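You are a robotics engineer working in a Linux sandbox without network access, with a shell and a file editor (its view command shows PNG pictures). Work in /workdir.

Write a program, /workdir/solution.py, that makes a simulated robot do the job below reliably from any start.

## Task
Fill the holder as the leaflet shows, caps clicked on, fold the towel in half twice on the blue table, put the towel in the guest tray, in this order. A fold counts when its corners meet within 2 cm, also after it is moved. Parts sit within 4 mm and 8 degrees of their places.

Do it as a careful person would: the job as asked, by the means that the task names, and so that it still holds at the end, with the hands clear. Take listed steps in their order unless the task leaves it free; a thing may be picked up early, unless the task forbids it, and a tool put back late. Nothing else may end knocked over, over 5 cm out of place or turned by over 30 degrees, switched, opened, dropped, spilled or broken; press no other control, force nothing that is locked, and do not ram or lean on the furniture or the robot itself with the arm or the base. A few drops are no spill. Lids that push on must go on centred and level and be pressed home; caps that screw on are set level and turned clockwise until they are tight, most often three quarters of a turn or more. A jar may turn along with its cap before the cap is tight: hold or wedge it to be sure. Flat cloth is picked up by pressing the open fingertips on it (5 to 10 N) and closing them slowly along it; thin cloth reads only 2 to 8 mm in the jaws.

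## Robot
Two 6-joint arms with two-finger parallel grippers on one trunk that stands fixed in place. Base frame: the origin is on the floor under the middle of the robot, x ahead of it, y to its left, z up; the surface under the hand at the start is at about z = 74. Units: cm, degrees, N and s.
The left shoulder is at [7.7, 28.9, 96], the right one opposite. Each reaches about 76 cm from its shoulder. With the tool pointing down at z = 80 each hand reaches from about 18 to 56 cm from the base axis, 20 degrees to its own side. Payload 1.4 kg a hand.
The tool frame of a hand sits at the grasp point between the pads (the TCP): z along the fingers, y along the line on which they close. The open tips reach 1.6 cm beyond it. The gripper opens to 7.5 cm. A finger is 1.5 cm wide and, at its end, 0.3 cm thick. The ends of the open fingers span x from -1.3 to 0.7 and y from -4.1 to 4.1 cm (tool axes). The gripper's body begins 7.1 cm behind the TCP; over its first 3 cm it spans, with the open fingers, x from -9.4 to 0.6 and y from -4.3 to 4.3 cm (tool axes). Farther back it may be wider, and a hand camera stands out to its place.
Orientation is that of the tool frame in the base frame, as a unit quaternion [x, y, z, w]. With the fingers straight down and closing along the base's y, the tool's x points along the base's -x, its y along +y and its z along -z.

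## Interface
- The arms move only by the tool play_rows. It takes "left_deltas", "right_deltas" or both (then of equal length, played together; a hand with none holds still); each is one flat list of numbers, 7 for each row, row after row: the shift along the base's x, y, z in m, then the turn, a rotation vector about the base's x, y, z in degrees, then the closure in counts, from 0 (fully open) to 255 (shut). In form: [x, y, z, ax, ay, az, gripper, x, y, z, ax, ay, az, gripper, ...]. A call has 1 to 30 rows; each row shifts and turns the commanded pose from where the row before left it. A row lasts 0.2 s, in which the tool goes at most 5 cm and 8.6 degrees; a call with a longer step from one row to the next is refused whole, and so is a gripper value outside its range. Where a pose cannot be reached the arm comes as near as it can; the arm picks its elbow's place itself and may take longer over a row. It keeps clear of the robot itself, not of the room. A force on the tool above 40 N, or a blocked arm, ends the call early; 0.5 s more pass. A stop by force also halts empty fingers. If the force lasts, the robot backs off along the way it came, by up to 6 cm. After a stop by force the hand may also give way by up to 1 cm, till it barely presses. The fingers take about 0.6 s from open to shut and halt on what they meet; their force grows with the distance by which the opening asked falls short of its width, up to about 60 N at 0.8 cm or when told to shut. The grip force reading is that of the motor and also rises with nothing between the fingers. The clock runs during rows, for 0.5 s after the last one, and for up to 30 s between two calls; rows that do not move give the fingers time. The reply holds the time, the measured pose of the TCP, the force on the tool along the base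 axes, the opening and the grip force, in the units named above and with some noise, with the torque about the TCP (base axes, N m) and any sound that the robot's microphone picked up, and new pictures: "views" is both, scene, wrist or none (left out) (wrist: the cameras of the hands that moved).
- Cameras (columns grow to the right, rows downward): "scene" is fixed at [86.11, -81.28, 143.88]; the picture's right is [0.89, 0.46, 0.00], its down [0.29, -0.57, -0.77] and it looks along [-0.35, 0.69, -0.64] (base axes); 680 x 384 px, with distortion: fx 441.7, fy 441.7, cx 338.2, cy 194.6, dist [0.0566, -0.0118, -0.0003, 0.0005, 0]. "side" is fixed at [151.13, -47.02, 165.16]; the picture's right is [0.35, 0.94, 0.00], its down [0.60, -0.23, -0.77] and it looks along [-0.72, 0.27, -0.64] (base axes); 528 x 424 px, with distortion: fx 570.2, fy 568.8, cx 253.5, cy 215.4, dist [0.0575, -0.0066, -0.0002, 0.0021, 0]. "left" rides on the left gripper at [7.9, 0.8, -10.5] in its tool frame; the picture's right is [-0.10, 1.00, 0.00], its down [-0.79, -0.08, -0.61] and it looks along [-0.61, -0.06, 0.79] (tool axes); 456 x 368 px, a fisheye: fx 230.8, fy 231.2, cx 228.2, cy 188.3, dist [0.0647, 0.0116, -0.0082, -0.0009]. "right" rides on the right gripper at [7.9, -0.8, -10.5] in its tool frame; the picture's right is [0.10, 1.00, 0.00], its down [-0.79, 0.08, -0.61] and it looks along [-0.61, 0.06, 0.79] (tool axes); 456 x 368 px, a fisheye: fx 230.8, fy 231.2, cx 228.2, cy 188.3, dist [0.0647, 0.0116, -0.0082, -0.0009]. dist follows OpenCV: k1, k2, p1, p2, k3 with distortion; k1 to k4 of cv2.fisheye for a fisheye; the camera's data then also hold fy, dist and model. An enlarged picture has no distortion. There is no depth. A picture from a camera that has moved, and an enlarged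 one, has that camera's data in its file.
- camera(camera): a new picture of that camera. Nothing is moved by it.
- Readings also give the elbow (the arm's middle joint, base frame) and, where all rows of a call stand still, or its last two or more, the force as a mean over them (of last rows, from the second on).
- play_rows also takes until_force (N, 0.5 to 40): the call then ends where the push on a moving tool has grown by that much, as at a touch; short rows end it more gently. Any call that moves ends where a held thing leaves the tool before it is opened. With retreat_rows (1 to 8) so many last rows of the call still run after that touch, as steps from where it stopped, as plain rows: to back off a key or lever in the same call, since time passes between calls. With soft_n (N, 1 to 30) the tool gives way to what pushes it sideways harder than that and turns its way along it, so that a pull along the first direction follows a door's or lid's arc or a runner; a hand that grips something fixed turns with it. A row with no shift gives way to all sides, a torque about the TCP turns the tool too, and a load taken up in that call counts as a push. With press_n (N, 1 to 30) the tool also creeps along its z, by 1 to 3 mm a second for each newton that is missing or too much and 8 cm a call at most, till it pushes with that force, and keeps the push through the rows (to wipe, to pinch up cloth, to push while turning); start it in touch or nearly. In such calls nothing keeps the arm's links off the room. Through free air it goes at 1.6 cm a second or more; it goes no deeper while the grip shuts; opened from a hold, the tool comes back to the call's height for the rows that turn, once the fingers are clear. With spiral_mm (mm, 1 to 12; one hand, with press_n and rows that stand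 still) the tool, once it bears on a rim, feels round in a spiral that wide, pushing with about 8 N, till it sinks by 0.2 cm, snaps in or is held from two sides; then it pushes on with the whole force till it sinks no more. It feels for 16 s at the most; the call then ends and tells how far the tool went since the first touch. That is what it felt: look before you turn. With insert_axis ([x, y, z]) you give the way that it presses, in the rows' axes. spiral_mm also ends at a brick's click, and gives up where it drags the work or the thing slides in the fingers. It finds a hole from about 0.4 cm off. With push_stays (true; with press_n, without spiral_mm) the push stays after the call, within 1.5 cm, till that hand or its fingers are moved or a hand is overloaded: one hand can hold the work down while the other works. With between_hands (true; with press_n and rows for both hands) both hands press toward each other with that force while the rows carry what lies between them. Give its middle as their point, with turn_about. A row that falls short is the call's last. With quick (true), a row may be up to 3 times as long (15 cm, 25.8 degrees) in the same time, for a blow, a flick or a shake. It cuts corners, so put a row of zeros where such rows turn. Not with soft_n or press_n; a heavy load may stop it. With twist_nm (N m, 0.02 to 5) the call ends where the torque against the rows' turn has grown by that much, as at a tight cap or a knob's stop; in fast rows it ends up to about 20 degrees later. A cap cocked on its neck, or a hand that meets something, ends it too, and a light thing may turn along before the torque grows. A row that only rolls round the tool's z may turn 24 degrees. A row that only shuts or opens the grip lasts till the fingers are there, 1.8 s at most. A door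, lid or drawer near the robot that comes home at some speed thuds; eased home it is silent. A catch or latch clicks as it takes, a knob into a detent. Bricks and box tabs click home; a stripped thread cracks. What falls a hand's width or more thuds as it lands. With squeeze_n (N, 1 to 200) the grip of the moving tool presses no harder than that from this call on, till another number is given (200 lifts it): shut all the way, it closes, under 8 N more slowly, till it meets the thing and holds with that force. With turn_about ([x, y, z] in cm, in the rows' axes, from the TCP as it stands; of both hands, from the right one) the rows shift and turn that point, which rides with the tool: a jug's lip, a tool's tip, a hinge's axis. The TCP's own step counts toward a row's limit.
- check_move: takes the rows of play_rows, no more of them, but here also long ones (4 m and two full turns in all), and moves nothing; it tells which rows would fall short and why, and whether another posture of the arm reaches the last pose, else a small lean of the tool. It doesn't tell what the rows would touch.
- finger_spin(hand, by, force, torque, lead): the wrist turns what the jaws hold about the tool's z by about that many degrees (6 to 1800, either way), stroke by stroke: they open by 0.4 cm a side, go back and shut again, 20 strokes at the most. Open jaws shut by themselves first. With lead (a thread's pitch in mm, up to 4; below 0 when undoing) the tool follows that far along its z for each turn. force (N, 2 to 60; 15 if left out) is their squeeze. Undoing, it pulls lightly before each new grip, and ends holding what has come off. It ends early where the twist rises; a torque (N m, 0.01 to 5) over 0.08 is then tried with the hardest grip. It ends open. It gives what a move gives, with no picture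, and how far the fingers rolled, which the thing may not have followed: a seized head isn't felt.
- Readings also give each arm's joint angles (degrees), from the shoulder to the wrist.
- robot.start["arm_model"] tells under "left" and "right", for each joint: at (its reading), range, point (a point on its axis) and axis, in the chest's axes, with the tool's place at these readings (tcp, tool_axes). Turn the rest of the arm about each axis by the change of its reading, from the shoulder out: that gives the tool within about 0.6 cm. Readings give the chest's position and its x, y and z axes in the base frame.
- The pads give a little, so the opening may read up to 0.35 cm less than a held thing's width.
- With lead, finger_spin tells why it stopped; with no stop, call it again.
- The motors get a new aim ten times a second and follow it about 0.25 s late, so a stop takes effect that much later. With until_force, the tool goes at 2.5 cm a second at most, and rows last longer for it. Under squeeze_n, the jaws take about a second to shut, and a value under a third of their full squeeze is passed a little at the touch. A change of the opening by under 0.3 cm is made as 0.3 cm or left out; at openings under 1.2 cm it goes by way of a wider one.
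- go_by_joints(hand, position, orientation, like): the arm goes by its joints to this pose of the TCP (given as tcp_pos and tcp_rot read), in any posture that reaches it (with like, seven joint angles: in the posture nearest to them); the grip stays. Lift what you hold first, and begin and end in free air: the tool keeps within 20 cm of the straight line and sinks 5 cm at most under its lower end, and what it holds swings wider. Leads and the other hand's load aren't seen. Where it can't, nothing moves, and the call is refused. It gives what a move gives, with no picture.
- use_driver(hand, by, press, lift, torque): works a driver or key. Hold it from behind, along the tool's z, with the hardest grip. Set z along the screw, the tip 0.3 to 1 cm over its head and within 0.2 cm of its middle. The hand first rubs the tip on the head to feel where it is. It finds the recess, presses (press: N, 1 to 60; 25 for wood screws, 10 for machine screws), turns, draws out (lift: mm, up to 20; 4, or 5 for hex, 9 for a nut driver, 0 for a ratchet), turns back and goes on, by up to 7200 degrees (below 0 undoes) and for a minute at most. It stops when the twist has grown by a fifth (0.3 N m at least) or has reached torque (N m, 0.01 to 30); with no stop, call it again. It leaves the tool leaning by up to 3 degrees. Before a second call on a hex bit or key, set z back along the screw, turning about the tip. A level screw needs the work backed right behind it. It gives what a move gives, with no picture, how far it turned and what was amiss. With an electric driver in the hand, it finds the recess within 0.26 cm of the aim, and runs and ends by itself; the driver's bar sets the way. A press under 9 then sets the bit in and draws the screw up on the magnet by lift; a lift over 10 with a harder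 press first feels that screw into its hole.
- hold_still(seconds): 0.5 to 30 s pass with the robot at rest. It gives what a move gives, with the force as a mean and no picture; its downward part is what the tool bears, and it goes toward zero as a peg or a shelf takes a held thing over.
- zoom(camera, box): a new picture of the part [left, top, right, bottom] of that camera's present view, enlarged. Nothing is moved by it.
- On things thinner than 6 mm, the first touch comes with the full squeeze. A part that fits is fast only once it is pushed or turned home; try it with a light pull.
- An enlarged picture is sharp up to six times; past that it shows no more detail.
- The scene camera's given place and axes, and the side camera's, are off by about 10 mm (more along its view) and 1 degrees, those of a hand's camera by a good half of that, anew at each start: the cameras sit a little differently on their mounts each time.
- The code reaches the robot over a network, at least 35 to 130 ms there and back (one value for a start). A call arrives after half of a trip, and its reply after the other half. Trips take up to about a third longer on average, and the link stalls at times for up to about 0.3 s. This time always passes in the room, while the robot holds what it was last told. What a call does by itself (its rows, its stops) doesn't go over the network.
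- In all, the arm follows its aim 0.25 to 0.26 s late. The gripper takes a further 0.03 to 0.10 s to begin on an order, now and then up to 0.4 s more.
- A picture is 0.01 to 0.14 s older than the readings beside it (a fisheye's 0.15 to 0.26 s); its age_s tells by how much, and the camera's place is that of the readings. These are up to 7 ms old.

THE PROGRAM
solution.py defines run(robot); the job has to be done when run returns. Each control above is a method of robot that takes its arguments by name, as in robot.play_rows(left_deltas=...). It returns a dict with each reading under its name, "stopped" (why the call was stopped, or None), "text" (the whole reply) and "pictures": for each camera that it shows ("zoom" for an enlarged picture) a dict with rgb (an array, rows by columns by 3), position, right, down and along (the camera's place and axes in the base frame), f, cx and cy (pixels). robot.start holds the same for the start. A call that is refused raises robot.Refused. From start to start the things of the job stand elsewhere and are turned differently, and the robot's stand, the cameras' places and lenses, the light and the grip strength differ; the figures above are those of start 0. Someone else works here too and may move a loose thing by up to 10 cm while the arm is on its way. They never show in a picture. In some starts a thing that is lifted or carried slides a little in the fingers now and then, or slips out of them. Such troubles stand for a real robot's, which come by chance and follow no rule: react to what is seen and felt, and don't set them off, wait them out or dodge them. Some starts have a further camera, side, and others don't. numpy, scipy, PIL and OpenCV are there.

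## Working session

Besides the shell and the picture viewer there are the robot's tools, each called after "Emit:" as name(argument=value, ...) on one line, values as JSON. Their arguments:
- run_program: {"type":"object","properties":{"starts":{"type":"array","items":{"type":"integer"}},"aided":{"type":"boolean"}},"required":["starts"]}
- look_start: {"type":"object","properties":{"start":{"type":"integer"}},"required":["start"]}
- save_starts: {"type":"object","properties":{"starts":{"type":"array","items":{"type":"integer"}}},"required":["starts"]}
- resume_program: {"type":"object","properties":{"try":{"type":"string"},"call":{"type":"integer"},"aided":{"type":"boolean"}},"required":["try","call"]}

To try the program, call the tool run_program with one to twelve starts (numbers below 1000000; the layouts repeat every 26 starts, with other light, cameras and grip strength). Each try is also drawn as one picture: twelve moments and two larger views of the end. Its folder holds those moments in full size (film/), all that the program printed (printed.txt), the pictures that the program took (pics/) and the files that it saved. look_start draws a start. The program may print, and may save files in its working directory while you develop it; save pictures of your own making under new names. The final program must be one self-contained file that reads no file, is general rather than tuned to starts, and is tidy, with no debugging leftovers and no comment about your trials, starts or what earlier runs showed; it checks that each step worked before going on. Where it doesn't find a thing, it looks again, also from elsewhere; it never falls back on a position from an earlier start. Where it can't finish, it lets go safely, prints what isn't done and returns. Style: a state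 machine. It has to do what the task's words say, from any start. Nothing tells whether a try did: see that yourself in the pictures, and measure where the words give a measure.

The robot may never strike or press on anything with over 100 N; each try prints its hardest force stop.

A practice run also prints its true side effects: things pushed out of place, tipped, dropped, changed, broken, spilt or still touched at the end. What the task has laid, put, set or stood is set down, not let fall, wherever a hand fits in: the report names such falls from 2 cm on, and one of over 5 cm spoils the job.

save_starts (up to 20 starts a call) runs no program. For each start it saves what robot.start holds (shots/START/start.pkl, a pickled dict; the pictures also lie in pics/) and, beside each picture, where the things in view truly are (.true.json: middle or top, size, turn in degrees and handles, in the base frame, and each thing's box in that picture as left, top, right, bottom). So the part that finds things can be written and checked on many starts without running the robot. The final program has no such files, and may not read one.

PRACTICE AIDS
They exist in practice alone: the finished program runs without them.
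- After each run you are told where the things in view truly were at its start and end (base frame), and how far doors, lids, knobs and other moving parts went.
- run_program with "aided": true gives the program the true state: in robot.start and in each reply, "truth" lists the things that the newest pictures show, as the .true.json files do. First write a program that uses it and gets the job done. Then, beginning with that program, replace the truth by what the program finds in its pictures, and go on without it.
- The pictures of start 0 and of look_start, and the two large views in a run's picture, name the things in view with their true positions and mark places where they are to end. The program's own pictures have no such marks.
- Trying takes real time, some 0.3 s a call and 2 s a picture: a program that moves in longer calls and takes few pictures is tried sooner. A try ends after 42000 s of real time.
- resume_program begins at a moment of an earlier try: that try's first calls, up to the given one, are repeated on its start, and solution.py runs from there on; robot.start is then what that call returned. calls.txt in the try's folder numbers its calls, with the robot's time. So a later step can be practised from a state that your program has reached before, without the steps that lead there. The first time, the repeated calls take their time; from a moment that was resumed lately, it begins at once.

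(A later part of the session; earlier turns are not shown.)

```bash
cd /workdir && cat src/g_towel.py && cat x1.py && cat x_transfer.py && cat dev.py && cat go1 sh1
```

```text
# ---------------------------------------------------------------------------------------------
# The towel: seeing it, pinching it and leading it
# ---------------------------------------------------------------------------------------------

LONG, SHORT = 39.5, 26.0
DIAGONAL = np.hypot(LONG, SHORT)
CLOTH_Z = TABLE_Z + 0.35
NIP = np.array([0.2, 0.0, 1.6])
CELL = 0.25


def disc(radius):
    return cv2.getStructuringElement(cv2.MORPH_ELLIPSE, (2 * round(radius / CELL) + 1,) * 2)


class Footprint:
    """The towel from above, as the part of a plane that all pictures show covered by it."""

    def __init__(self, scene, views, around, z=CLOTH_Z, reach=40):
        axis = np.arange(-reach, reach, CELL)
        self.cells = grid(axis + around[0], axis + around[1], [z]).reshape(len(axis), len(axis), 3)
        labels = np.array([view.label_at(self.cells) for view in views])
        self.seen = (labels < DARK).any(0)
        bare = (labels == TABLE).any(0)
        yellow = ((labels == YELLOW).sum(0) > 0.4 * (labels < DARK).sum(0)) & ~bare
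        yellow = cv2.morphologyEx(yellow.astype(np.uint8), cv2.MORPH_OPEN, disc(0.25))
        cloth = cv2.morphologyEx(yellow, cv2.MORPH_CLOSE, disc(2.0)) & ~bare
        count, parts, stats, _ = cv2.connectedComponentsWithStats(cloth)
        self.mask = ndimage.binary_fill_holes(parts == (1 + stats[1:, 4].argmax() if count > 1 else -1))
        self.points = self.cells[self.mask]
        self.area = len(self.points) * CELL ** 2


def nip_pose(point, heading, tilt):
    """The tool's pose with the fingertips at this point."""
    return tool_pose(point, heading, tilt) @ shift(-NIP)


def nip_of(pose):
    return place(pose @ shift(NIP))


def postures(arm, points, heading, tilt, leeway=60):
    """For each point, the free stance (heading, tilt) nearest to the wanted one, and what it costs."""
    options = grid(np.linspace(-leeway, leeway, 9), np.arange(-30, 85, 7.5))
    stance = options + np.multiply.outer(heading + 0 * points[:, 0], (1, 0))[:, None]
    poses = nip_pose(np.repeat(points[:, None], len(options), 1), stance[..., 0], stance[..., 1])
    slack = arm.reach(poses)[1]
    cost = (abs(options[:, 0]) / 30 + abs(options[:, 1] - np.reshape(tilt, (-1, 1))) / 30 + 8 / np.clip(slack, 0.5, 16))
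    cost[slack < 1.5] = np.inf
    balls = hand_balls(0, arm.linkage.side)
    balls = balls[balls[:, 2] < -3][::2]
    centres = carry(poses[slack >= 1.5], balls[:, :3])
    room = np.minimum(np.minimum(arm.scene.gap(centres), body_gap(centres) - 1.5), centres[..., 2] - TABLE_Z - 0.5)
    room = (room - balls[:, 3]).min(-1)
    cost[slack >= 1.5] += np.where(room > 0.3, 1 / np.clip(room, 0.3, 3), np.inf)
    best = cost.argmin(1)
    return stance[np.arange(len(points)), best], cost.min(1)


def glide(paths, speed=3.0, **options):
    """Leads the fingertips of one hand or both through points, each with its stance, in step."""
    count = len(next(iter(paths.values())))
    ways = {}
    for arm, path in paths.items():
        keys = np.concatenate([[arm.command], arm.linkage.tool(arm.aim_for(nip_pose(path[:, :3], path[:, 3], path[:, 4])))])
        ways[arm] = keys @ shift(NIP)
    steps = np.array([difference(keys[:-1], keys[1:]) for keys in ways.values()])
    time = np.r_[0, np.cumsum(np.maximum(norm(steps[..., :3]) / speed, norm(steps[..., 3:]) / 7).max(0) + 1e-6)]
    moments = np.interp(eased(int(np.ceil(1.32 * time[-1]))) * time[-1], time, np.arange(count + 1))
    legs = np.minimum(moments.astype(int), count - 1)
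    rows = {arm: arm.rows(np.array([between(keys[leg], keys[leg + 1], [moment - leg])[0] for leg, moment in zip(legs, moments)])
                          @ shift(-NIP)) for arm, keys in ways.items()}
    reply = next(iter(paths)).link.play(rows, **options)
    if reply['stopped'] and 'until_force' not in options:
        raise Trouble(f'the hands stopped: {reply["stopped"]}')


def pinch(arm, point, stance, opening=3.5, press=6):
    """Presses the open fingertips on the cloth and closes them slowly. Tells whether they hold it."""
    pose = nip_pose(at_height(point, CLOTH_Z), *stance)
    arm.travel(arm.lifted(pose, opening), opening)
    arm.approach(raised(pose, 1.5))
    arm.line(raised(pose, -0.1), 0.7)
    arm.grip(opening, 3, press_n=press, insert_axis=[0, 0, -1], squeeze_n=200)
    for rows in (8, 2):
        arm.link.play({arm: np.c_[np.zeros((rows, 6)), np.linspace(arm.closure, 255, rows + 1)[1:]]},
                      **(dict(press_n=press, insert_axis=[0, 0, -1]) if rows > 2 else {}))
    return arm.gap > 0.1
def main(robot):
    job,state=resumed(robot); sc=job.scene; arms=job.arms
    a,b,e,n=strip(); d=errs('start',e,n); h=azimuth(n)
    for mode,op,press,lift,rel_op in variant():
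        L('TRIAL',mode,op,press,lift,rel_op); c=TC(); P=[]; D=[]
        for arm,k,s in zip(arms,(0,1),(1,-1)):
            if mode=='u': p=c[k]-s*e*(1+op/2)+1.6*n; pose=nip_pose(at_height(p,75.2),h,15); dr=-s*e*op/2
            else: p=c[k]-s*e*2.5+(0.9+op/2)*n; pose=nip_pose(at_height(p,75.2),h-90*s,10); dr=n*op/2
            arm.travel(arm.lifted(pose,op),op); arm.approach(raised(pose,1.5)); arm.line(raised(pose,-0.1),0.7); D.append(dr)
            F=dict(press_n=press,insert_axis=[0,0,-1]); arm.grip(op,3,squeeze_n=200,**F)
            still([arm],0,8,[dr],**F); still([arm],0,2); P.append(arm.pose); L('  ## gap',arm.gap,'nip',(nip_of(arm.pose)-p-dr).round(1))
        errs('pinched',e,n); c2=TC(); d=np.array([c[0]-c2[3],c[1]-c2[2]])*(1,1,0)
        up=[[raised(p,lift/2),shift(-x/2+n*lift*0.15)@raised(p,lift),shift(-x)@raised(p,lift/2),shift(-x)@raised(p,0.5)] for p,x in zip(P,d)]
        sweep({a:u[:2] for a,u in zip(arms,up)},1.5); errs('up',e,n)
        sweep({a:u[2:] for a,u in zip(arms,up)},1); errs('down',e,n)
        still(arms,rel_op,6,[-x*rel_op/op for x in D]); errs('open',e,n)
        sweep({a:[raised(a.pose,4),raised(a.pose,9)] for a in arms}); errs('free',e,n); shot(job,'free_'+mode,r=26)
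def main(robot):
    job,state=resumed(robot); sc=job.scene; Lf,Rt=job.arms
    Rt.park(); e,n=fold2(job,Lf); Lf.park(); arm=Rt; rel4('stack',e,n)
    end,op,leans,press,drag,mid,H=variant()
    c=TC().mean(0); h=azimuth(n)
    edge=c+mid*n+(18.6*e if end>0 else 0*e)
    t0=tilt_for(arm,at_height(edge,84),h,leans[0],end,op); L('##tilt',t0); side=edge_pinch(job,arm,edge,end*e,h,t0,op,leans,press,see=True); rel4('pinched',e,n); shot(job,'pinched',r=20)
    p=nip_of(arm.pose)
    sweep({arm:np.array([auto(arm,p+z*UP-end*e*x,h,leans[1],side,t0) for x,z in((1,5),(4,11),(9,16),(14,H+3))])}); rel4('hang',e,n); shot(job,'hang',r=20)
    T=np.array([48.1,-42.3,74.5]); ax=level(-29.)
    ax=ax*np.sign(ax@(T-arm.linkage.base)); h2=azimuth(-ax)-90*side; L('##h2',h2); goal=T-ax*(9.5-(op-2)/2)+0.8*UP; e2=-ax*end; n2=level(h2)
    d=np.array([-2,0,1.5,3.5,6,10,14,H-1.3]); back=np.maximum(d,0); back=0.85*back+drag*(1-np.exp(-back/4)); back=back[-1]-back
    poses=np.array([tipped(goal+(d[-1]-x)*UP+b*ax,h2,t,ln,side,0) for x,b,t,ln in zip(d,back,np.full(8,t0),np.linspace(35,leans[1],8))])
    A=arm.reach(arm.pose)[0]; sweep({arm:arm.calibration.true_links(arm.hand,lin(A,arm.reach(poses[0])[0],6))[:,6]}); rel4('over',e2,n2); shot(job,'over',r=20)
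    sweep({arm:poses[1:5]},2); rel4('touch',e2,n2); shot(job,'touch',r=20)
    sweep({arm:poses[5:]},2); rel4('down',e2,n2); shot(job,'down',r=20)
    arm.grip(4,6); rel4('open',e2,n2); zoomtip(job,arm,'open'); arm.line(raised(arm.pose,4),1); arm.rise(); rel4('free',e2,n2); shot(job,'free',r=20); zoomtip(job,arm,'free')
# ---- development instrumentation only ----
import pickle as _pk, time as _tm, sys as _sys, os as _os, traceback as _tb, types as _ty, glob as _gl
np.set_printoptions(precision=2,suppress=True,linewidth=200,legacy='1.25')
_LOG=open('log.txt','w'); _T0=_tm.time(); _TR={'all':[],'n0':0}; _CALLS=[]
def L(*a):
    print(*a,file=_LOG); _LOG.flush()
def ncall(): return _TR['n0']+len(_CALLS)
_call=Link.call
def _logged(self,control,**k):
    r=_call(self,control,**k); _CALLS.append((control,k,{a:({c:{x:y for x,y in d.items() if x!='rgb'} for c,d in b.items()} if a=='pictures' else b) for a,b in r.items()}))
    if r.get('truth'): _TR['all']=r['truth']
    n=ncall(); fn=[f.name for f in _tb.extract_stack()[-7:-1] if f.name not in('play','run','_logged','<module>','g','<genexpr>','<listcomp>','work','w_')][-3:]
    if control=='play_rows':
        o={a:b for a,b in k.items() if 'deltas' not in a}; hs=[h for h in HANDS if h+'_deltas' in k]
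        extra=[l[:90] for l in r['text'].split('\n') if any(w in l for w in('heard','short'))]
        L(n,'t%.0f'%r['time_s'],'>'.join(fn),len(k[hs[0]+'_deltas'])//7,o or '',*['%s %s F%s gap %s/%s'%(h[0],np.array(r[h+'_tcp_pos']),np.array(r[h+'_wrist_force']),r[h+'_finger_gap'],r[h+'_finger_force']) for h in hs],(r['stopped'] or '')[:75],*extra)
    else: L(n,control,*k.values(),'>'.join(fn))
    for c,p in (r.get('pictures') or {}).items():
        if p.get('rgb') is not None:
            _os.makedirs('my',exist_ok=True); cv2.imwrite('my/%03d_%s.png'%(n,c),p['rgb'][...,::-1])
    return r
Link.call=_logged
def truth(name): return [t for t in _TR['all'] if name in t['name']]
def near(p,d=3.5): return [(t['name'][-12:],t['centre'],t['tilt']) for t in _TR['all'] if 'centre' in t and norm(np.array(t['centre'])-p)<d and 'tilt' in t]
def after(owner,name,note):
    f=getattr(owner,name) if owner else globals()[name]
    def w_(*a,**k):
        r=f(*a,**k); L('     ',name,*note(r,*a)); return r
    if owner: setattr(owner,name,w_)
    else: globals()[name]=w_
after(Arm,'approach',lambda r,arm,goal,*a:(difference(goal,arm.pose),))
after(None,'check_load',lambda q,arm:(place(arm.grasp),'foot',place(arm.pose@arm.grasp),near(place(arm.pose))))
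def _snap(job,state):
    _sys.modules[__name__]=m=_ty.ModuleType(__name__); m.__dict__.update(globals())
    rb,job.link.robot=job.link.robot,None; pics=job.link.readings.pop('pictures',None)
    _os.makedirs('snap',exist_ok=True)
    for h,l in job.scene.calibration.lights.items():
        if len(l)>=12: l[:]=[None]*12
    try: _pk.dump((job,state,ncall()),open('snap/%03d.pkl'%ncall(),'wb'))
    except Exception as e: L('snap failed',repr(e))
    job.link.robot=rb
    if pics is not None: job.link.readings['pictures']=pics
class _Un(_pk.Unpickler):
    def find_class(self,m,n): return globals()[n] if n in globals() and 'numpy' not in m and m!='builtins' else super().find_class(m,n)
def resumed(robot):
    p=[l for l in open('/workdir/resume.txt').read().split() if l.split('/')[0].split('_')[1]==_os.getcwd().split('/')[-1].split('_')[1]][-1]
    p,_,at=p.partition(':'); job,state,n=_Un(open('/workdir/runs/'+p,'rb')).load(); _TR['n0']=int(at or n)
    job.link.robot=robot; job.link.readings.update(robot.start); _TR['all']=robot.start.get('truth') or []
    fresh=Job(robot)
    for old,new in ((job,fresh),(job.scene,fresh.scene),(job.left,fresh.left),(job.right,fresh.right)):
        for k,v in vars(new).items(): old.__dict__.setdefault(k,v)
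    for a in job.arms if at else (): a.command,a.closure,a.lag,a.drift=a.read_pose,255*(1-min(a.gap,7.5)/7.5),np.zeros(6),np.eye(4)
    return job,state
def _note(job,name,r):
    w=getattr(job,'way',None)
    if name.startswith('choose') and r=='pick': L('   way',NAMES[w.thing.kind],w.arm.hand,'slant',w.slant,w.pick,w.put,'cost %.1f'%w.cost,'final',w.final,'at',job.scene.foot(w.thing),'to',w.target)
    if name in('survey','search'): L('   things',[(t.kind,job.scene.foot(t)[:2].round(1).tolist(),round(t.support,1)) for t in job.scene.things])
def _wrap(name):
    f=getattr(Job,name)
    def g(self):
        L('==',name,'call',ncall(),'real %.0f'%(_tm.time()-_T0)); _snap(self,name)
        try: r=f(self)
        except Trouble as e: L('   TROUBLE',e); raise
        _note(self,name,r); return r
    setattr(Job,name,g)
for _n in getattr(Job,'STATES',('survey','choose_bottle','choose_cap','pick','put')): _wrap(_n)
def main(robot):
    job,state=resumed(robot) if robot.start.get('time_s',1)>0 else (Job(robot),'survey')
    job.work(state)
def run(robot):
    _pk.dump(dict(robot.start),open('start.pkl','wb'))
    try: main(robot)
    except Exception: L(_tb.format_exc()); print(_tb.format_exc().splitlines()[-1])
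    finally: _pk.dump(_CALLS,open('calls.pkl','wb'))
for _k,_v in dict(votes=0,checks=0).items(): setattr(Thing,_k,_v)
#!/bin/bash
# ./go1 'variant' [run call]: build, dry run, leave the variant in place
cd /workdir; echo "$1" > variants.txt; python build.py dev.py xh.py x1.py; python mock.py ${2:-037_start29} ${3:-366} 2>&1 | tail -2; grep -a "slack" runs/mock_*/log.txt | cut -d: -f2 | tail -8; echo "$1" > variants.txt
#!/bin/bash
cd /workdir; r=$(ls -d runs/0* | tail -1); grep -a "##\|gap [0-9.]* nip\|Trouble\|Error\|variant\|TRIAL" $r/log.txt | cut -c1-200; python vw.py ${1:-3} ${2:-0.8} "$r/${3:-o*}"
```

```bash
cd /workdir && cat src/a_geometry.py src/e_arm.py
```

```text
"""Fill the bottle holder, click the caps on, fold the towel twice and lay it in the guest tray.

The cameras calibrate the arms on the things that stand on the table; a state machine then works
through the job and looks after every step. Units: cm, degrees, N. Poses are 4 x 4 matrices.
"""
import cv2
import numpy as np
from scipy import ndimage
from scipy.spatial import cKDTree
from scipy.spatial.transform import Rotation

HANDS = ('left', 'right')
UP = np.array([0.0, 0.0, 1.0])
TABLE_Z = 74.0


class Trouble(Exception):
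    """A step did not go as planned; the state machine decides what comes next."""


# ---------------------------------------------------------------------------------------------
# Geometry
# ---------------------------------------------------------------------------------------------

def norm(v):
    return np.linalg.norm(v, axis=-1)


def unit(v):
    return v / (norm(v)[..., None] + 1e-12)


def wrap(degrees):
    return (degrees + 180) % 360 - 180


def azimuth(v):
    return np.degrees(np.arctan2(v[..., 1], v[..., 0]))


def level(degrees):
    """The level unit vector with this azimuth."""
    a = np.radians(degrees)
    return np.stack([np.cos(a), np.sin(a), 0 * a], -1)


def at_height(point, z):
    return np.array([point[0], point[1], z], float)


def shift(v):
    v = np.asarray(v, float)
    pose = np.tile(np.eye(4), v.shape[:-1] + (1, 1))
    pose[..., :3, 3] = v
    return pose


def turn(axis, degrees):
    """Rotation about x (0), y (1) or z (2); takes arrays of angles too."""
    a = np.radians(degrees)
    i, j = (axis + 1) % 3, (axis + 2) % 3
    pose = np.tile(np.eye(4), np.shape(a) + (1, 1))
    pose[..., i, i] = pose[..., j, j] = np.cos(a)
    pose[..., j, i] = np.sin(a)
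    pose[..., i, j] = -np.sin(a)
    return pose


def twist(step):
    """Pose from a shift (first three numbers) and a rotation vector (last three)."""
    pose = shift(step[:3])
    pose[:3, :3] = Rotation.from_rotvec(step[3:], degrees=True).as_matrix()
    return pose


def difference(a, b):
    """Shift and rotation vector, along the base axes, that lead from pose a to pose b."""
    spin = Rotation.from_matrix(b[..., :3, :3] @ np.swapaxes(a[..., :3, :3], -1, -2))
    return np.concatenate([b[..., :3, 3] - a[..., :3, 3], spin.as_rotvec(degrees=True)], -1)


def stepped(pose, step):
    """The pose, shifted and turned in place along the base axes."""
    moved = twist(step) @ pose
    moved[:3, 3] = pose[:3, 3] + step[:3]
    return moved


def between(a, b, shares):
    step = difference(a, b)
    return np.array([stepped(a, step * share) for share in shares])


def raised(pose, height):
    return shift(np.multiply.outer(height, UP)) @ pose


def carry(pose, points):
    return np.asarray(points, float) @ np.swapaxes(pose[..., :3, :3], -1, -2) + (
        pose[..., None, :3, 3] if pose.ndim > 2 else pose[:3, 3])


def place(pose):
    return pose[..., :3, 3]


def flat_pose(x, y, yaw, z=TABLE_Z):
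    return shift([x, y, z]) @ turn(2, yaw)


def grid(*axes):
    return np.stack(np.meshgrid(*axes, indexing='ij'), -1).reshape(-1, len(axes)).astype(float)


inverse = np.linalg.inv
FINGERS_DOWN = np.diag([-1.0, 1.0, -1.0, 1.0])


def tool_pose(point, heading, tilt=0.0, roll=0.0):
    """Fingers down, then tilted so that they point toward the heading."""
    return shift(point) @ turn(2, heading) @ turn(1, -np.asarray(tilt)) @ turn(2, roll) @ FINGERS_DOWN


class Linkage:
    """Kinematics of one arm: yaw, three pitches, a sideways swing and a roll."""

    AXES = (2, 1, 1, 1, 0, 2)
    OFFSETS = ((0, 0, 0), (2, 0, 0), (0, 0, 26.4), (24.5, 0, 6), (0, 0, -7.4), (0, 0, 0))
    TCP = np.array([4.4, 0, 16.63])
    # Mass (kg), the link that bears it and its place on that link.
    MASSES = ((1.2, 1, (0, 0, 13.2)), (0.9, 2, (12.2, 0, 3)), (0.45, 3, (0, 0, -3.7)),
              (0.4, 4, (0, 0, -3)), (0.55, 5, (-0.5, 0, -9)))
    STIFFNESS = np.radians([80, 80, 80, 10, 10, 10])

    def __init__(self, hand):
        self.side = 1 if hand == 'left' else -1
        self.base = np.array([6.0, 30.0 * self.side, 96.0])
        self.low = np.array([-160.5 - 12.5 * self.side, -88, -88, -178, -88, -118])
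        self.high = np.array([160.5 - 12.5 * self.side, 118, 85, -2, 88, 118])

    def angles(self, reading):
        q, side = reading, self.side
        return np.array([-side * q[0], q[1], q[3] - 90, q[4] - 90, side * (q[5] - 90), side * q[6]])

    def links(self, angles):
        """Poses of the six links and of the tool."""
        pose, poses = shift(self.base), []
        for joint, (axis, offset) in enumerate(zip(self.AXES, self.OFFSETS)):
            pose = pose @ shift(offset) @ turn(axis, angles[..., joint])
            poses.append(pose)
        return np.stack(poses + [pose @ FINGERS_DOWN @ shift(self.TCP)], -3)

    def tool(self, angles):
        return self.links(angles)[..., 6, :, :]

    def joint_axes(self, links):
        return np.stack([links[..., joint, :3, axis] for joint, axis in enumerate(self.AXES)], -2)

    def torques(self, angles):
        """What gravity asks of each joint, in N m."""
        links = self.links(angles)
        axes, total = self.joint_axes(links), np.zeros(angles.shape)
        for mass, link, point in self.MASSES:
            lever = place(links[..., link, :, :] @ shift(point))[..., None, :] - place(links)[..., :6, :]
            total += (np.cross(lever, -0.0981 * mass * UP) * axes).sum(-1) * (np.arange(6) <= link)
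        return total

    def strain(self, angles, point, force):
        """How far the joints must be commanded past these angles to push on a point with this force."""
        links = self.links(angles)
        torques = (np.cross(point - place(links)[:6], force) * self.joint_axes(links)).sum(-1) / 100
        return torques / self.STIFFNESS

    def solve(self, pose):
        """Joint angles for tool poses, and how many cm farther the arm could stretch."""
        wrist = place(pose @ shift(-self.TCP)) - self.base
        yaw = azimuth(wrist)
        m = turn(2, -yaw) @ pose @ FINGERS_DOWN
        swing = -np.arcsin(np.clip(m[..., 1, 2], -1, 1))
        pitch = np.arctan2(m[..., 0, 2], m[..., 2, 2])
        roll = np.arctan2(m[..., 1, 0], m[..., 1, 1])
        out = norm(wrist[..., :2]) - 2 + 7.4 * np.sin(pitch)
        high = wrist[..., 2] + 7.4 * np.cos(pitch)
        upper, fore = 26.4, np.hypot(24.5, 6)
        cosine = (out ** 2 + high ** 2 - upper ** 2 - fore ** 2) / (2 * upper * fore)
        bend = np.arccos(np.clip(cosine, -1, 1))
        shoulder = np.arctan2(out, high) - np.arctan2(fore * np.sin(bend), upper + fore * np.cos(bend))
        elbow = bend - np.pi / 2 + np.arctan2(6, 24.5)
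        rest = np.degrees(np.stack([shoulder, elbow, pitch - shoulder - elbow, swing, roll], -1))
        return wrap(np.concatenate([np.asarray(yaw)[..., None], rest], -1)), upper + fore - np.hypot(out, high)

    def slack(self, angles):
        """Degrees left to the nearest joint limit."""
        return np.minimum(angles - self.low, self.high - angles).min(-1)


# ---------------------------------------------------------------------------------------------
# Arms: shapes, routes and moves in true (calibrated) poses
# ---------------------------------------------------------------------------------------------

FULL_OPENING = 7.5
CEILING = TABLE_Z + 8.8
ROW_UNITS = np.array([100, 100, 100, 1, 1, 1])
# Degrees by which each joint's command must turn to take up the play that friction leaves.
PLAY = np.array([0.35, 0.7, 0.7, 0.7, 0.6, 0.6])


def hand_balls(opening, side):
    """Balls (x, y, z, radius in tool axes) that fill the fingers, the gripper's body and the camera."""
    balls = [(8.6, 0.75 * side, -12, 1.6)] + [(x, 0, -12.2, 0.8) for x in (0, 2, 4, 6)]
    balls += [(-4.4, 0, z, 3.0) for z in (-11, -14, -17)]
    balls += [(x, y, -7.9, 1.4) for x in (-8.4, -5.8, -3.2, -0.7) for y in (-2.8, 0, 2.8)]
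    for z, back in ((1.3, -0.5), (0.4, -1.4), (-0.7, -2.3), (-2, -3.2), (-3.6, -4.6), (-5.4, -8.6)):
        radius = max(0.3, 0.17 + 0.13 * (1.6 - z))
        for x in np.linspace(0.65 - radius, back + radius, int((0.65 - back) / 1.6) + 2):
            balls += [(x, sign * (opening / 2 + radius), z, radius) for sign in (-1, 1)]
    return np.array(balls, float)


def eased(count):
    """Shares of a way for so many rows, gentle at both ends."""
    share = np.arange(count + 1) / count
    return share + 0.6 * share * (1 - share) * (2 * share - 1)


class Link:
    """The connection to the robot, with its newest readings."""

    def __init__(self, robot):
        self.robot = robot
        self.readings = dict(robot.start)
        self.snaps = 0

    def call(self, control, **arguments):
        try:
            reply = getattr(self.robot, control)(**arguments)
        except self.robot.Refused as refusal:
            raise Trouble(f'{control} was refused: {refusal}') from refusal
        self.readings.update(reply)
        self.snaps += 'snap' in str(reply.get('heard'))
        return reply

    def play(self, rows, **options):
        """Plays rows for one arm or both; gives the reply of the last call."""
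        count = max(len(part) for part in rows.values())
        for start in range(0, count, 30):
            deltas = {f'{arm.hand}_deltas': [float(value) for value in np.ravel(part[start:start + 30])]
                      for arm, part in rows.items()}
            reply = self.call('play_rows', **deltas, **options)
            for arm, part in rows.items():
                arm.follow(np.array(part[start:start + 30], float), reply['stopped'] or '', 'press_n' in options)
            if reply['stopped']:
                break
        return reply


class Arm:
    def __init__(self, hand, link, scene):
        self.hand, self.link, self.scene = hand, link, scene
        self.calibration = scene.calibration
        self.linkage = self.calibration.linkages[hand]
        self.closure = 0.0
        self.drift = np.eye(4)
        self.command, self.lag, self.sense = self.read_pose, np.zeros(6), np.ones(6)
        self.load = self.grasp = self.other = None

    def reading(self, name):
        return self.link.readings[f'{self.hand}_{name}']

    @property
    def angles(self):
        return self.linkage.angles(self.reading('joint angles'))

    @property
    def gap(self):
        return self.reading('finger_gap')

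    @property
    def read_pose(self):
        pose = shift(self.reading('tcp_pos'))
        pose[:3, :3] = Rotation.from_quat(self.reading('tcp_rot')).as_matrix()
        return pose

    @property
    def pose(self):
        """Where the tool truly is."""
        error = self.calibration.true_links(self.hand, self.angles)[6] @ inverse(self.linkage.tool(self.angles))
        return self.drift @ error @ self.read_pose

    def follow(self, rows, stopped, pressed):
        """Keeps track of the commanded pose and closure through rows that have been played."""
        way = [self.command]
        for row in rows:
            way += [stepped(way[-1], row[:6] * ROW_UNITS * share) for share in (0.25, 0.5, 0.75, 1)]
        self.command, self.closure = way[-1], rows[-1, 6]
        if "row's line" in stopped:
            self.command = min(way, key=lambda pose: norm(place(pose) - place(self.read_pose)))
        elif stopped or pressed:
            self.command = self.read_pose

    def catch_up(self):
        """In free air the tool rests near its command; where it does not, the command was misjudged."""
        step = difference(self.command, self.read_pose)
        astray = norm(step[:3]) > 0.9 or norm(step[3:]) > 3
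        if astray:
            self.command = self.read_pose
        return astray

    def heading_to(self, point):
        return azimuth(point - self.linkage.base)

    def reach(self, poses):
        """Joint readings for true poses, and the slack that they leave."""
        return self.calibration.angles_for(self.hand, inverse(self.drift) @ poses)

    def balls(self, angles, opening, loaded=True, as_read=False):
        """Centres and radii of balls that fill the forearm, the hand and its load."""
        links = self.linkage.links(angles) if as_read else self.drift @ self.calibration.true_links(self.hand, angles)
        parts = [(2, np.array([[x, 0, 5, 3.8] for x in (0, 8, 16, 24)], float)),
                 (3, np.array([[0, 0, 0, 4], [5, 0, -7.4, 3.2]])), (6, hand_balls(opening, self.linkage.side))]
        if loaded and self.load is not None:
            heights = (0.85,) if self.load.kind == CAP else (1.2, 3.5, 5.8)
            parts.append((6, np.c_[carry(self.grasp, np.outer(heights, UP)), np.full(len(heights), 1.7)]))
        centres = np.concatenate([carry(links[..., link, :, :], balls[:, :3]) for link, balls in parts], -2)
        return centres, np.concatenate([balls[:, 3] for _, balls in parts])

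    def body_room(self, angles, opening, guard=0.9):
        """Clearance from the robot's body, truly and as the robot's own guard reckons it."""
        centres, radii = self.balls(angles, opening)
        guarded = body_gap(self.balls(angles, opening, as_read=True)[0]) - guard
        return (np.minimum(body_gap(centres), guarded) - radii).min(-1)

    def room(self, angles):
        """Clearance in transit: above all loose things, and away from the leaflet and the robot."""
        centres, radii = self.balls(angles, self.gap)
        theirs, their_radii = self.other.balls(self.other.angles, self.other.gap)
        theirs, their_radii = theirs[their_radii > 1.3], their_radii[their_radii > 1.3]
        gap = np.minimum(centres[..., 2] - CEILING, self.scene.gap(centres, self.scene.things) - 1)
        gap = np.minimum(gap, (norm(centres[..., None, :] - theirs) - their_radii).min(-1) - 2)
        return np.minimum((gap - radii).min(-1), self.body_room(angles, self.gap))

    def route(self, goal):
        """Joint waypoints from here to the goal angles that keep clear of everything."""
        start, shares = self.angles, np.linspace(0, 1, 13)[:, None]
        needed = min(0.8, *(self.room(np.array([start, goal])) - 0.4))
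        if self.room(start + (goal - start) * shares).min() >= needed:
            return [start, goal]
        middle = self.calibration.true_links(self.hand, (start + goal) / 2)[6]
        heading, vias = self.heading_to(place(middle)), []
        for out, up, tilt in grid([0, -8, 8, -16, 16], [0, 4, 8, 14, 20], [0, 15, 35]):
            via, slack = self.reach(stepped(middle, np.r_[level(heading) * out + UP * up, level(heading - 90) * tilt]))
            if slack > 1:
                vias.append(via)
        for via in sorted(vias, key=lambda via: norm(via - start) + norm(via - goal)):
            if self.room(np.r_[start + (via - start) * shares, via + (goal - via) * shares]).min() >= needed:
                return [start, via, goal]
        raise Trouble(f'the {self.hand} arm has no free route')

    def rows(self, read_poses, opening=None):
        """Rows that lead through these poses (as read); the fingers go to the opening on the way."""
        steps = difference(read_poses[:-1], read_poses[1:]) / ROW_UNITS
        closure = self.closure if opening is None else 255 * (1 - opening / FULL_OPENING)
        return np.c_[steps, np.full(len(steps), closure)]

    @staticmethod
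    def row_count(read_poses, speed):
        """How many rows a finely sampled way needs at this speed (cm a row)."""
        steps = difference(read_poses[:-1], read_poses[1:])
        longest = np.maximum(norm(steps[:, :3]) / min(speed, 4.6), norm(steps[:, 3:]) / 8).max()
        return int(np.ceil(1.32 * longest * len(steps) + 1e-6))

    def play(self, rows, **options):
        """Plays rows; a stop that was not asked for is trouble."""
        reply = self.link.play({self: rows}, **options)
        stopped = reply['stopped'] or ''
        if stopped and ('left the tool' in stopped or 'until_force' not in options):
            raise Trouble(f'the {self.hand} arm stopped: {stopped}')
        return reply

    def travel(self, goal, opening=None):
        """Goes through free air to a pose above the loose things."""
        self.drift = np.eye(4)
        angles, slack = self.reach(goal)
        if slack < -1:
            raise Trouble(f'the {self.hand} arm cannot reach that pose')
        self.lag = np.zeros(6)
        self.catch_up()
        self.pass_through(np.array(self.route(angles)), opening)
        if self.catch_up():
            self.line(goal)

    def pass_through(self, waypoints, opening):
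        way = np.r_[0, np.cumsum(norm(np.diff(waypoints, axis=0)) + 1e-6)]
        ahead = difference(self.linkage.tool(waypoints[0]), self.command)

        def poses(shares):
            angles = np.stack([np.interp(shares * way[-1], way, joint) for joint in waypoints.T], -1)
            return np.array([stepped(pose, ahead * (1 - share)) for pose, share in zip(self.linkage.tool(angles), shares)])

        self.play(self.rows(poses(eased(self.row_count(poses(np.linspace(0, 1, 41)), 4.6))), opening))

    def aim_for(self, goal):
        """The joint angles to command for a true pose, given the lag that friction was seen to leave."""
        angles, slack = self.reach(goal)
        if np.min(slack) < -4:
            raise Trouble(f'the {self.hand} arm cannot reach that pose')
        return angles + self.lag

    def leg(self, start, end, speed):
        return between(start, end, eased(self.row_count(np.array([start, end]), speed)))[1:]

    def line_rows(self, goal, speed=2.5, opening=None):
        poses = self.leg(self.command, self.linkage.tool(self.aim_for(goal)), speed)
        return self.rows(np.concatenate([[self.command], poses]), opening)

    def line(self, goal, speed=2.5, opening=None, **options):
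        return self.play(self.line_rows(goal, speed, opening), **options)

    def pass_by(self, goals):
        """Goes through true poses that lie close together, one to a row."""
        return self.play(self.rows(np.concatenate([[self.command], self.linkage.tool(self.aim_for(np.array(goals)))])))

    def approach(self, goal, speed=2.0):
        """Comes down to a pose with each joint turning its usual way at the end, so that its lag repeats."""
        now, angles = self.linkage.solve(self.command)[0], self.aim_for(goal)
        if not self.lag.any():
            self.sense = np.sign(angles - self.aim_for(raised(goal, 1.0)))
            self.sense[[0, 4, 5]] = 1, -1, 1
        via, end = self.linkage.tool(np.array([angles - self.sense * np.maximum(self.sense * (angles - now), PLAY), angles]))
        self.play(self.rows(np.concatenate([[self.command], self.leg(self.command, via, 2), [via], self.leg(via, end, speed)])))
        if norm(self.miss(goal)) > 1.6:
            raise Trouble(f'something holds the {self.hand} arm back')
        self.lag = angles - self.reach(self.pose)[0]

    def miss(self, goal):
        return place(self.pose) - place(goal)

    def push(self, start, point, forces):
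        """From the command `start`, at which it just touches, the tool bears down on a point with these forces."""
        angles = self.linkage.solve(start)[0]
        strain = self.linkage.strain(angles, carry(start @ inverse(self.pose), point), -UP)
        count = self.row_count(self.linkage.tool(angles + np.outer(np.linspace(*forces, 5), strain)), 1.2)
        poses = self.linkage.tool(angles + np.outer(np.linspace(*forces, count + 1), strain))
        return self.play(self.rows(np.concatenate([[self.command], poses[1:]])))

    def grip(self, opening, rows=1, **options):
        closures = np.linspace(self.closure, 255 * (1 - opening / FULL_OPENING), rows + 1)[1:]
        return self.play(np.c_[np.zeros((rows, 6)), closures], **options)

    def lifted(self, pose, opening, loaded=True):
        """The pose straight above this one at which hand and load are over the loose things."""
        balls = hand_balls(opening, self.linkage.side)
        lowest = (carry(pose, balls[:, :3])[..., 2] - balls[:, 3]).min(-1)
        if loaded and self.load is not None:
            lowest = np.minimum(lowest, place(pose @ self.grasp)[..., 2] - 0.5)
        return raised(pose, np.maximum(CEILING + 1.0 - lowest, 0))

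    def rise(self):
        """Straight up out of the work, as far as needed and as far as the arm can."""
        pose = self.pose
        way = between(pose, self.lifted(pose, self.gap), np.linspace(0, 1, 11))
        way = way[:max(1, np.argmin(np.r_[self.reach(way)[1] > -2, False]))]
        if norm(place(way[-1]) - place(pose)) > 0.5:
            self.line(way[-1])

    def park(self):
        side = self.linkage.side
        home = tool_pose([20, 50 * side, 100], 55 * side, 15)
        if norm(place(self.pose) - place(home)) > 4:
            self.rise()
            self.travel(home)

    def look(self):
        """Takes a picture with the hand's camera and lets the scene take it in."""
        picture = self.link.call('camera', camera=self.hand)['pictures'][self.hand]
        return self.take_in(picture)

    def take_in(self, picture):
        calibration = self.calibration
        view = self.scene.view(self.hand, picture, self.angles)
        self.drift = np.eye(4)
        if self.gap > FULL_OPENING - 0.05:
            calibration.add_fingertips(view, self.read_pose)
        covers = [] if self.load is None else hulls_of(view, shape_of(self.load.kind), self.pose @ self.grasp)
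        view.seen = self.scene.observe(view, covers)
        calibration.aim(view)
        drift = twist(calibration.values[calibration.blocks[self.hand][calibration.DRIFT]])
        self.drift = view.pose @ drift @ inverse(view.pose)
        return view
```

```bash
cd /workdir && cat src/h_job.py && cat mock.py rp.py lay.py lg && cat resume.txt && ls runs
```

```text
# ---------------------------------------------------------------------------------------------
# The state machine
# ---------------------------------------------------------------------------------------------

class Job:
    def __init__(self, robot):
        self.link, self.scene = Link(robot), Scene()
        self.arms = self.left, self.right = [Arm(hand, self.link, self.scene) for hand in HANDS]
        self.left.other, self.right.other = self.right, self.left
        self.way = self.missing = None
        self.troubles, self.searches = [], 0

    def survey(self):
        scene, pictures = self.scene, self.link.readings['pictures']
        views = []
        for camera in ('side', 'scene'):
            if camera in pictures:
                views.append(scene.view(camera, pictures[camera]))
                scene.observe(views[-1])
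        views += [arm.take_in(pictures[arm.hand]) for arm in self.arms]
        scene.find_fixtures(views)
        for arm in (self.right, self.left):
            arm.other.park()
            feet = np.array([scene.foot(thing) for thing in scene.things if thing.support > 0.45])
            holder = place(scene.holder)
            targets = [feet.mean(0), holder, (feet.mean(0) + holder) / 2] * 2
            if arm is self.right:
                targets = [holder, carry(scene.holder, [20, -12, 0]), (feet.mean(0) + holder) / 2] * 2
            views += [view for view in (look_at(arm, target) for target in targets) if view]
        scene.find_fixtures(views)
        return 'choose'

    def target(self, kind):
        """Where a thing of this kind goes next, and the bottle that a cap would go on."""
        if kind != CAP:
            return self.scene.hole(kind), None
        bottle = next(bottle for bottle in map(self.scene.seated, BOTTLES[3::-1]) if not bottle.capped)
        return self.scene.foot(bottle) + CAP_SEAT * UP, bottle

    def choose(self):
        """Bottles first, then caps; the far end of the holder before the near one."""
        scene = self.scene
        wanted = [kind for kind in BOTTLES[::-1] if not scene.seated(kind)]
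        if not wanted and all(scene.seated(kind).capped for kind in BOTTLES[:4]):
            return None
        self.missing = next((kind for kind in wanted or [CAP] if not scene.loose(kind)), None)
        if self.missing is not None:
            return 'search'
        ways = [plan_carry(self.arms, thing, *self.target(kind)) for kind in wanted or [CAP] for thing in scene.loose(kind)]
        ways = [way for way in ways if way]
        if not ways:
            raise Trouble('there is no way to grip the things that are left')
        self.way = min(ways, key=lambda way: way.cost - 3 * way.thing.kind + 4 * way.thing.failures)
        return 'pick'

    def search(self):
        self.searches += 1
        target = self.scene.place_to_search(self.missing)
        if target is None or self.searches > 40:
            return None
        for arm in sorted(self.arms, key=lambda arm: abs(norm(target[:2] - arm.linkage.base[:2]) - 25)):
            if len(viewpoints(arm, target)[0]):
                arm.other.park()
                arm.rise()
                if look_at(arm, target, novelty=0.3):
                    break
        return 'choose'

    def pick(self):
        self.way.thing.failures += 1
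        pick_up(self.way)
        return 'put'

    def put(self):
        if not self.way.final:
            set_down(self.way)
        elif self.way.thing.kind == CAP:
            press_cap(self.way, self.target(CAP)[1])
        else:
            seat_bottle(self.way)
        return 'choose'

    def recover(self):
        """After trouble: find out what the hands still hold, get clear of the work and look."""
        for arm in self.arms:
            if arm.load and arm.gap < width_of(arm.load.kind) - 0.9:
                self.scene.lose(arm.load, load_foot(arm))
                arm.load = None
            if arm.load and self.way.snapped:
                self.target(CAP)[1].capped = True
                let_go(arm)
            arm.rise()
            if arm.load:
                return 'replan'
        return 'choose'

    def replan(self):
        """The hand still holds its load: it tries once more, then sets the thing down to grip it anew."""
        way, arm = self.way, self.way.arm
        check_load(arm)
        target, bottle = self.target(arm.load.kind)
        held = {(arm, way.slant): (0, way.pick)}
        again = cheapest_carry(way.thing, held, target, grasp_options([arm], arm.load.kind, target, 1.0, [bottle]), True)
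        if again is None or way.setbacks:
            again = relay([arm], way.thing, held) or relay([arm], way.thing, held, None, 90) or again
        if again is None:
            raise Trouble(f'there is no place for the {NAMES[arm.load.kind]}')
        self.way, again.setbacks = again, way.setbacks + 1
        return 'put'

    STATES = ('survey', 'choose', 'search', 'pick', 'put', 'recover', 'replan')

    def work(self, state):
        while state:
            try:
                state = getattr(self, state)()
            except Trouble as trouble:
                self.troubles.append(str(trouble))
                state = 'recover' if len(self.troubles) < 9 else None
        print(self.troubles, [NAMES[t.kind] + '+' * t.capped for t in self.scene.things if t.seated])


def run(robot):
    Job(robot).work('survey')
"""kinematic dry run of solution.py from the snapshot in resume.txt:  python mock.py RUN CALL"""
import sys,os,pickle,runpy,numpy as np
run,n=sys.argv[1],int(sys.argv[2]); d='/workdir/runs/mock_'+run.split('_')[1]; os.makedirs(d,exist_ok=True)
C=pickle.load(open(f'/workdir/runs/{run}/calls.pkl','rb')); tr=[c[2]['truth'] for c in C if c[2].get('truth')][-1]
tr2=[c[2]['truth'] for c in pickle.load(open(f'/workdir/runs/{os.environ.get("TR",run)}/calls.pkl','rb')) if c[2].get('truth')][-1]
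os.chdir(d); G=runpy.run_path('/workdir/solution.py'); G=G['run'].__globals__
class R:
    class Refused(Exception): pass
    start=dict(truth=tr,time_s=1)
def call(self,control,**k):
    r=self.readings; out=dict(stopped=None,text='',time_s=0,truth=tr if len(G['_CALLS'])<int(os.environ.get('AT',0)) else tr2)
    for h in G['HANDS']:
        if h+'_deltas' in k:
            P=G['shift'](r[h+'_tcp_pos']); P[:3,:3]=G['Rotation'].from_quat(r[h+'_tcp_rot']).as_matrix()
            rows=np.reshape(k[h+'_deltas'],(-1,7))
            assert (np.linalg.norm(rows[:,:3],axis=1)<=.05).all() and (np.linalg.norm(rows[:,3:6],axis=1)<=8.6).all(),'row too long'
            for row in rows: P=G['stepped'](P,row[:6]*G['ROW_UNITS'])
            lk=G['Linkage'](h); a=lk.solve(P)[0]; s=lk.side
            r[h+'_joint angles']=[-s*a[0],a[1],0,a[2]+90,a[3]+90,s*a[4]+90,s*a[5]]
            r[h+'_tcp_pos']=P[:3,3]; r[h+'_tcp_rot']=G['Rotation'].from_matrix(P[:3,:3]).as_quat(); r[h+'_finger_gap']=max(.4,7.5*(1-rows[-1,6]/255))
    return {**r,**out,'pictures':{}}
G['_call']=call; G['Arm'].look=lambda s:None; G['shot']=lambda *a,**k:None; G['zoomin']=G['zoomtip']=lambda *a,**k:None; G['_snap']=lambda *a:None
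G['run'](R())
"""offline replay helpers"""
import pickle,glob,os,sys
import core
from core import *
import lay
np.set_printoptions(precision=2,suppress=True,linewidth=200,legacy='1.25')
class Un(pickle.Unpickler):
    def find_class(self,m,n): return getattr(core,n) if hasattr(core,n) and 'numpy' not in m and m!='builtins' else super().find_class(m,n)
def snap(run,n): return Un(open(f'runs/{run}/snap/{n:03d}.pkl','rb')).load()[0]
def calls(run):
    C=pickle.load(open(f'runs/{run}/calls.pkl','rb'))
    n0=int(open(f'runs/{run}/log.txt').read().split('call ')[1].split()[0])
    return {n0+i+1:c for i,c in enumerate(C)}
def picture(run,C,n):
    (cam,p),=C[n][2]['pictures'].items(); p=dict(p); p['rgb']=cv2.imread(f'runs/{run}/my/{n:03d}_{cam}.png')[...,::-1].copy(); return cam,p
def start(run):
    f=f'runs/{run}/start.pkl'
    return pickle.load(open(f,'rb')) if os.path.exists(f) else lay.start(int(run.split('start')[1]))
class Fake:
    class Refused(Exception): pass
    def __init__(s,run): s.start=start(run)
def draw(view,pts,col=(255,0,0),img=None,z=2):
    if img is None: img=cv2.resize(np.clip(view.image,0,255).astype(np.uint8),None,fx=z,fy=z,interpolation=cv2.INTER_CUBIC)
    for p in view.project(np.reshape(pts,(-1,3))):
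        if np.isfinite(p).all() and abs(p).max()<5000: cv2.circle(img,tuple(np.round((p+.5)*z-.5).astype(int).tolist()),1,col,-1)
    return img
def show(imgs,cols=3,f='v/a.png'):
    h=max(i.shape[0] for i in imgs); w=max(i.shape[1] for i in imgs); rows=-(-len(imgs)//cols)
    M=np.zeros((rows*h,min(cols,len(imgs))*w,3),np.uint8)
    for k,i in enumerate(imgs): M[k//cols*h:k//cols*h+i.shape[0],k%cols*w:k%cols*w+i.shape[1]]=i
    cv2.imwrite(f,M[...,::-1])
import json,glob,pickle,numpy as np
def things(s):
    out={}
    caps=[]
    for f in glob.glob(f'shots/{s}/pics/*.true.json'):
        for t in json.load(open(f))['things']:
            if t['name']=='bottle cap':
                if not any(np.allclose(t['centre'],c['centre']) for c in caps): caps.append(t)
            else: out[t['name']]=t
    out['caps']=caps
    return out
def start(s): return pickle.load(open(f'shots/{s}/start.pkl','rb'))
#!/bin/bash
r=$(ls -d /workdir/runs/${1}_* | tail -1); [ -d /workdir/runs/$1 ] && r=/workdir/runs/$1
grep -v "approach\|park\|look\|path\|zoom\|travel\|camera\|rise\|^  File\|\^\^" $r/log.txt | sed "s/{'press_n': \([0-9]*\)[^}]*}/P\1/; s/_run_code>//; s/main>//" | cut -c1-${2:-200}
037_start29/snap/366.pkl
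003_start0
004_start0
005_start9
006_start9
007_start9
008_start9
009_start0
009_start1
009_start18
009_start6
010_start18
011_start9
012_start9
013_start18
013_start9
014_start0
014_start18
015_start18
016_start0
016_start1
016_start10
016_start11
016_start2
016_start3
016_start4
016_start5
016_start6
016_start7
016_start8
016_start9
017_start0
017_start1
017_start10
017_start11
017_start2
017_start3
017_start4
017_start5
017_start6
017_start7
017_start8
017_start9
018_start12
018_start13
018_start14
018_start15
018_start16
018_start17
018_start18
018_start19
018_start20
018_start21
018_start22
018_start23
019_start20
020_start23
021_start12
022_start19
023_start0
023_start11
023_start16
023_start18
023_start24
023_start25
023_start29
023_start38
023_start4
023_start45
023_start7
023_start8
024_start4
025_start18
026_start29
027_start29
028_start29
029_start29
030_start29
031_start29
032_start29
033_start29
034_start29
035_start29
036_start29
037_start29
038_start29
039_start29
040_start29
041_start29
042_start29
043_start29
044_start29
045_start29
046_start29
047_start29
048_start29
049_start29
050_start29
mock_start29
```

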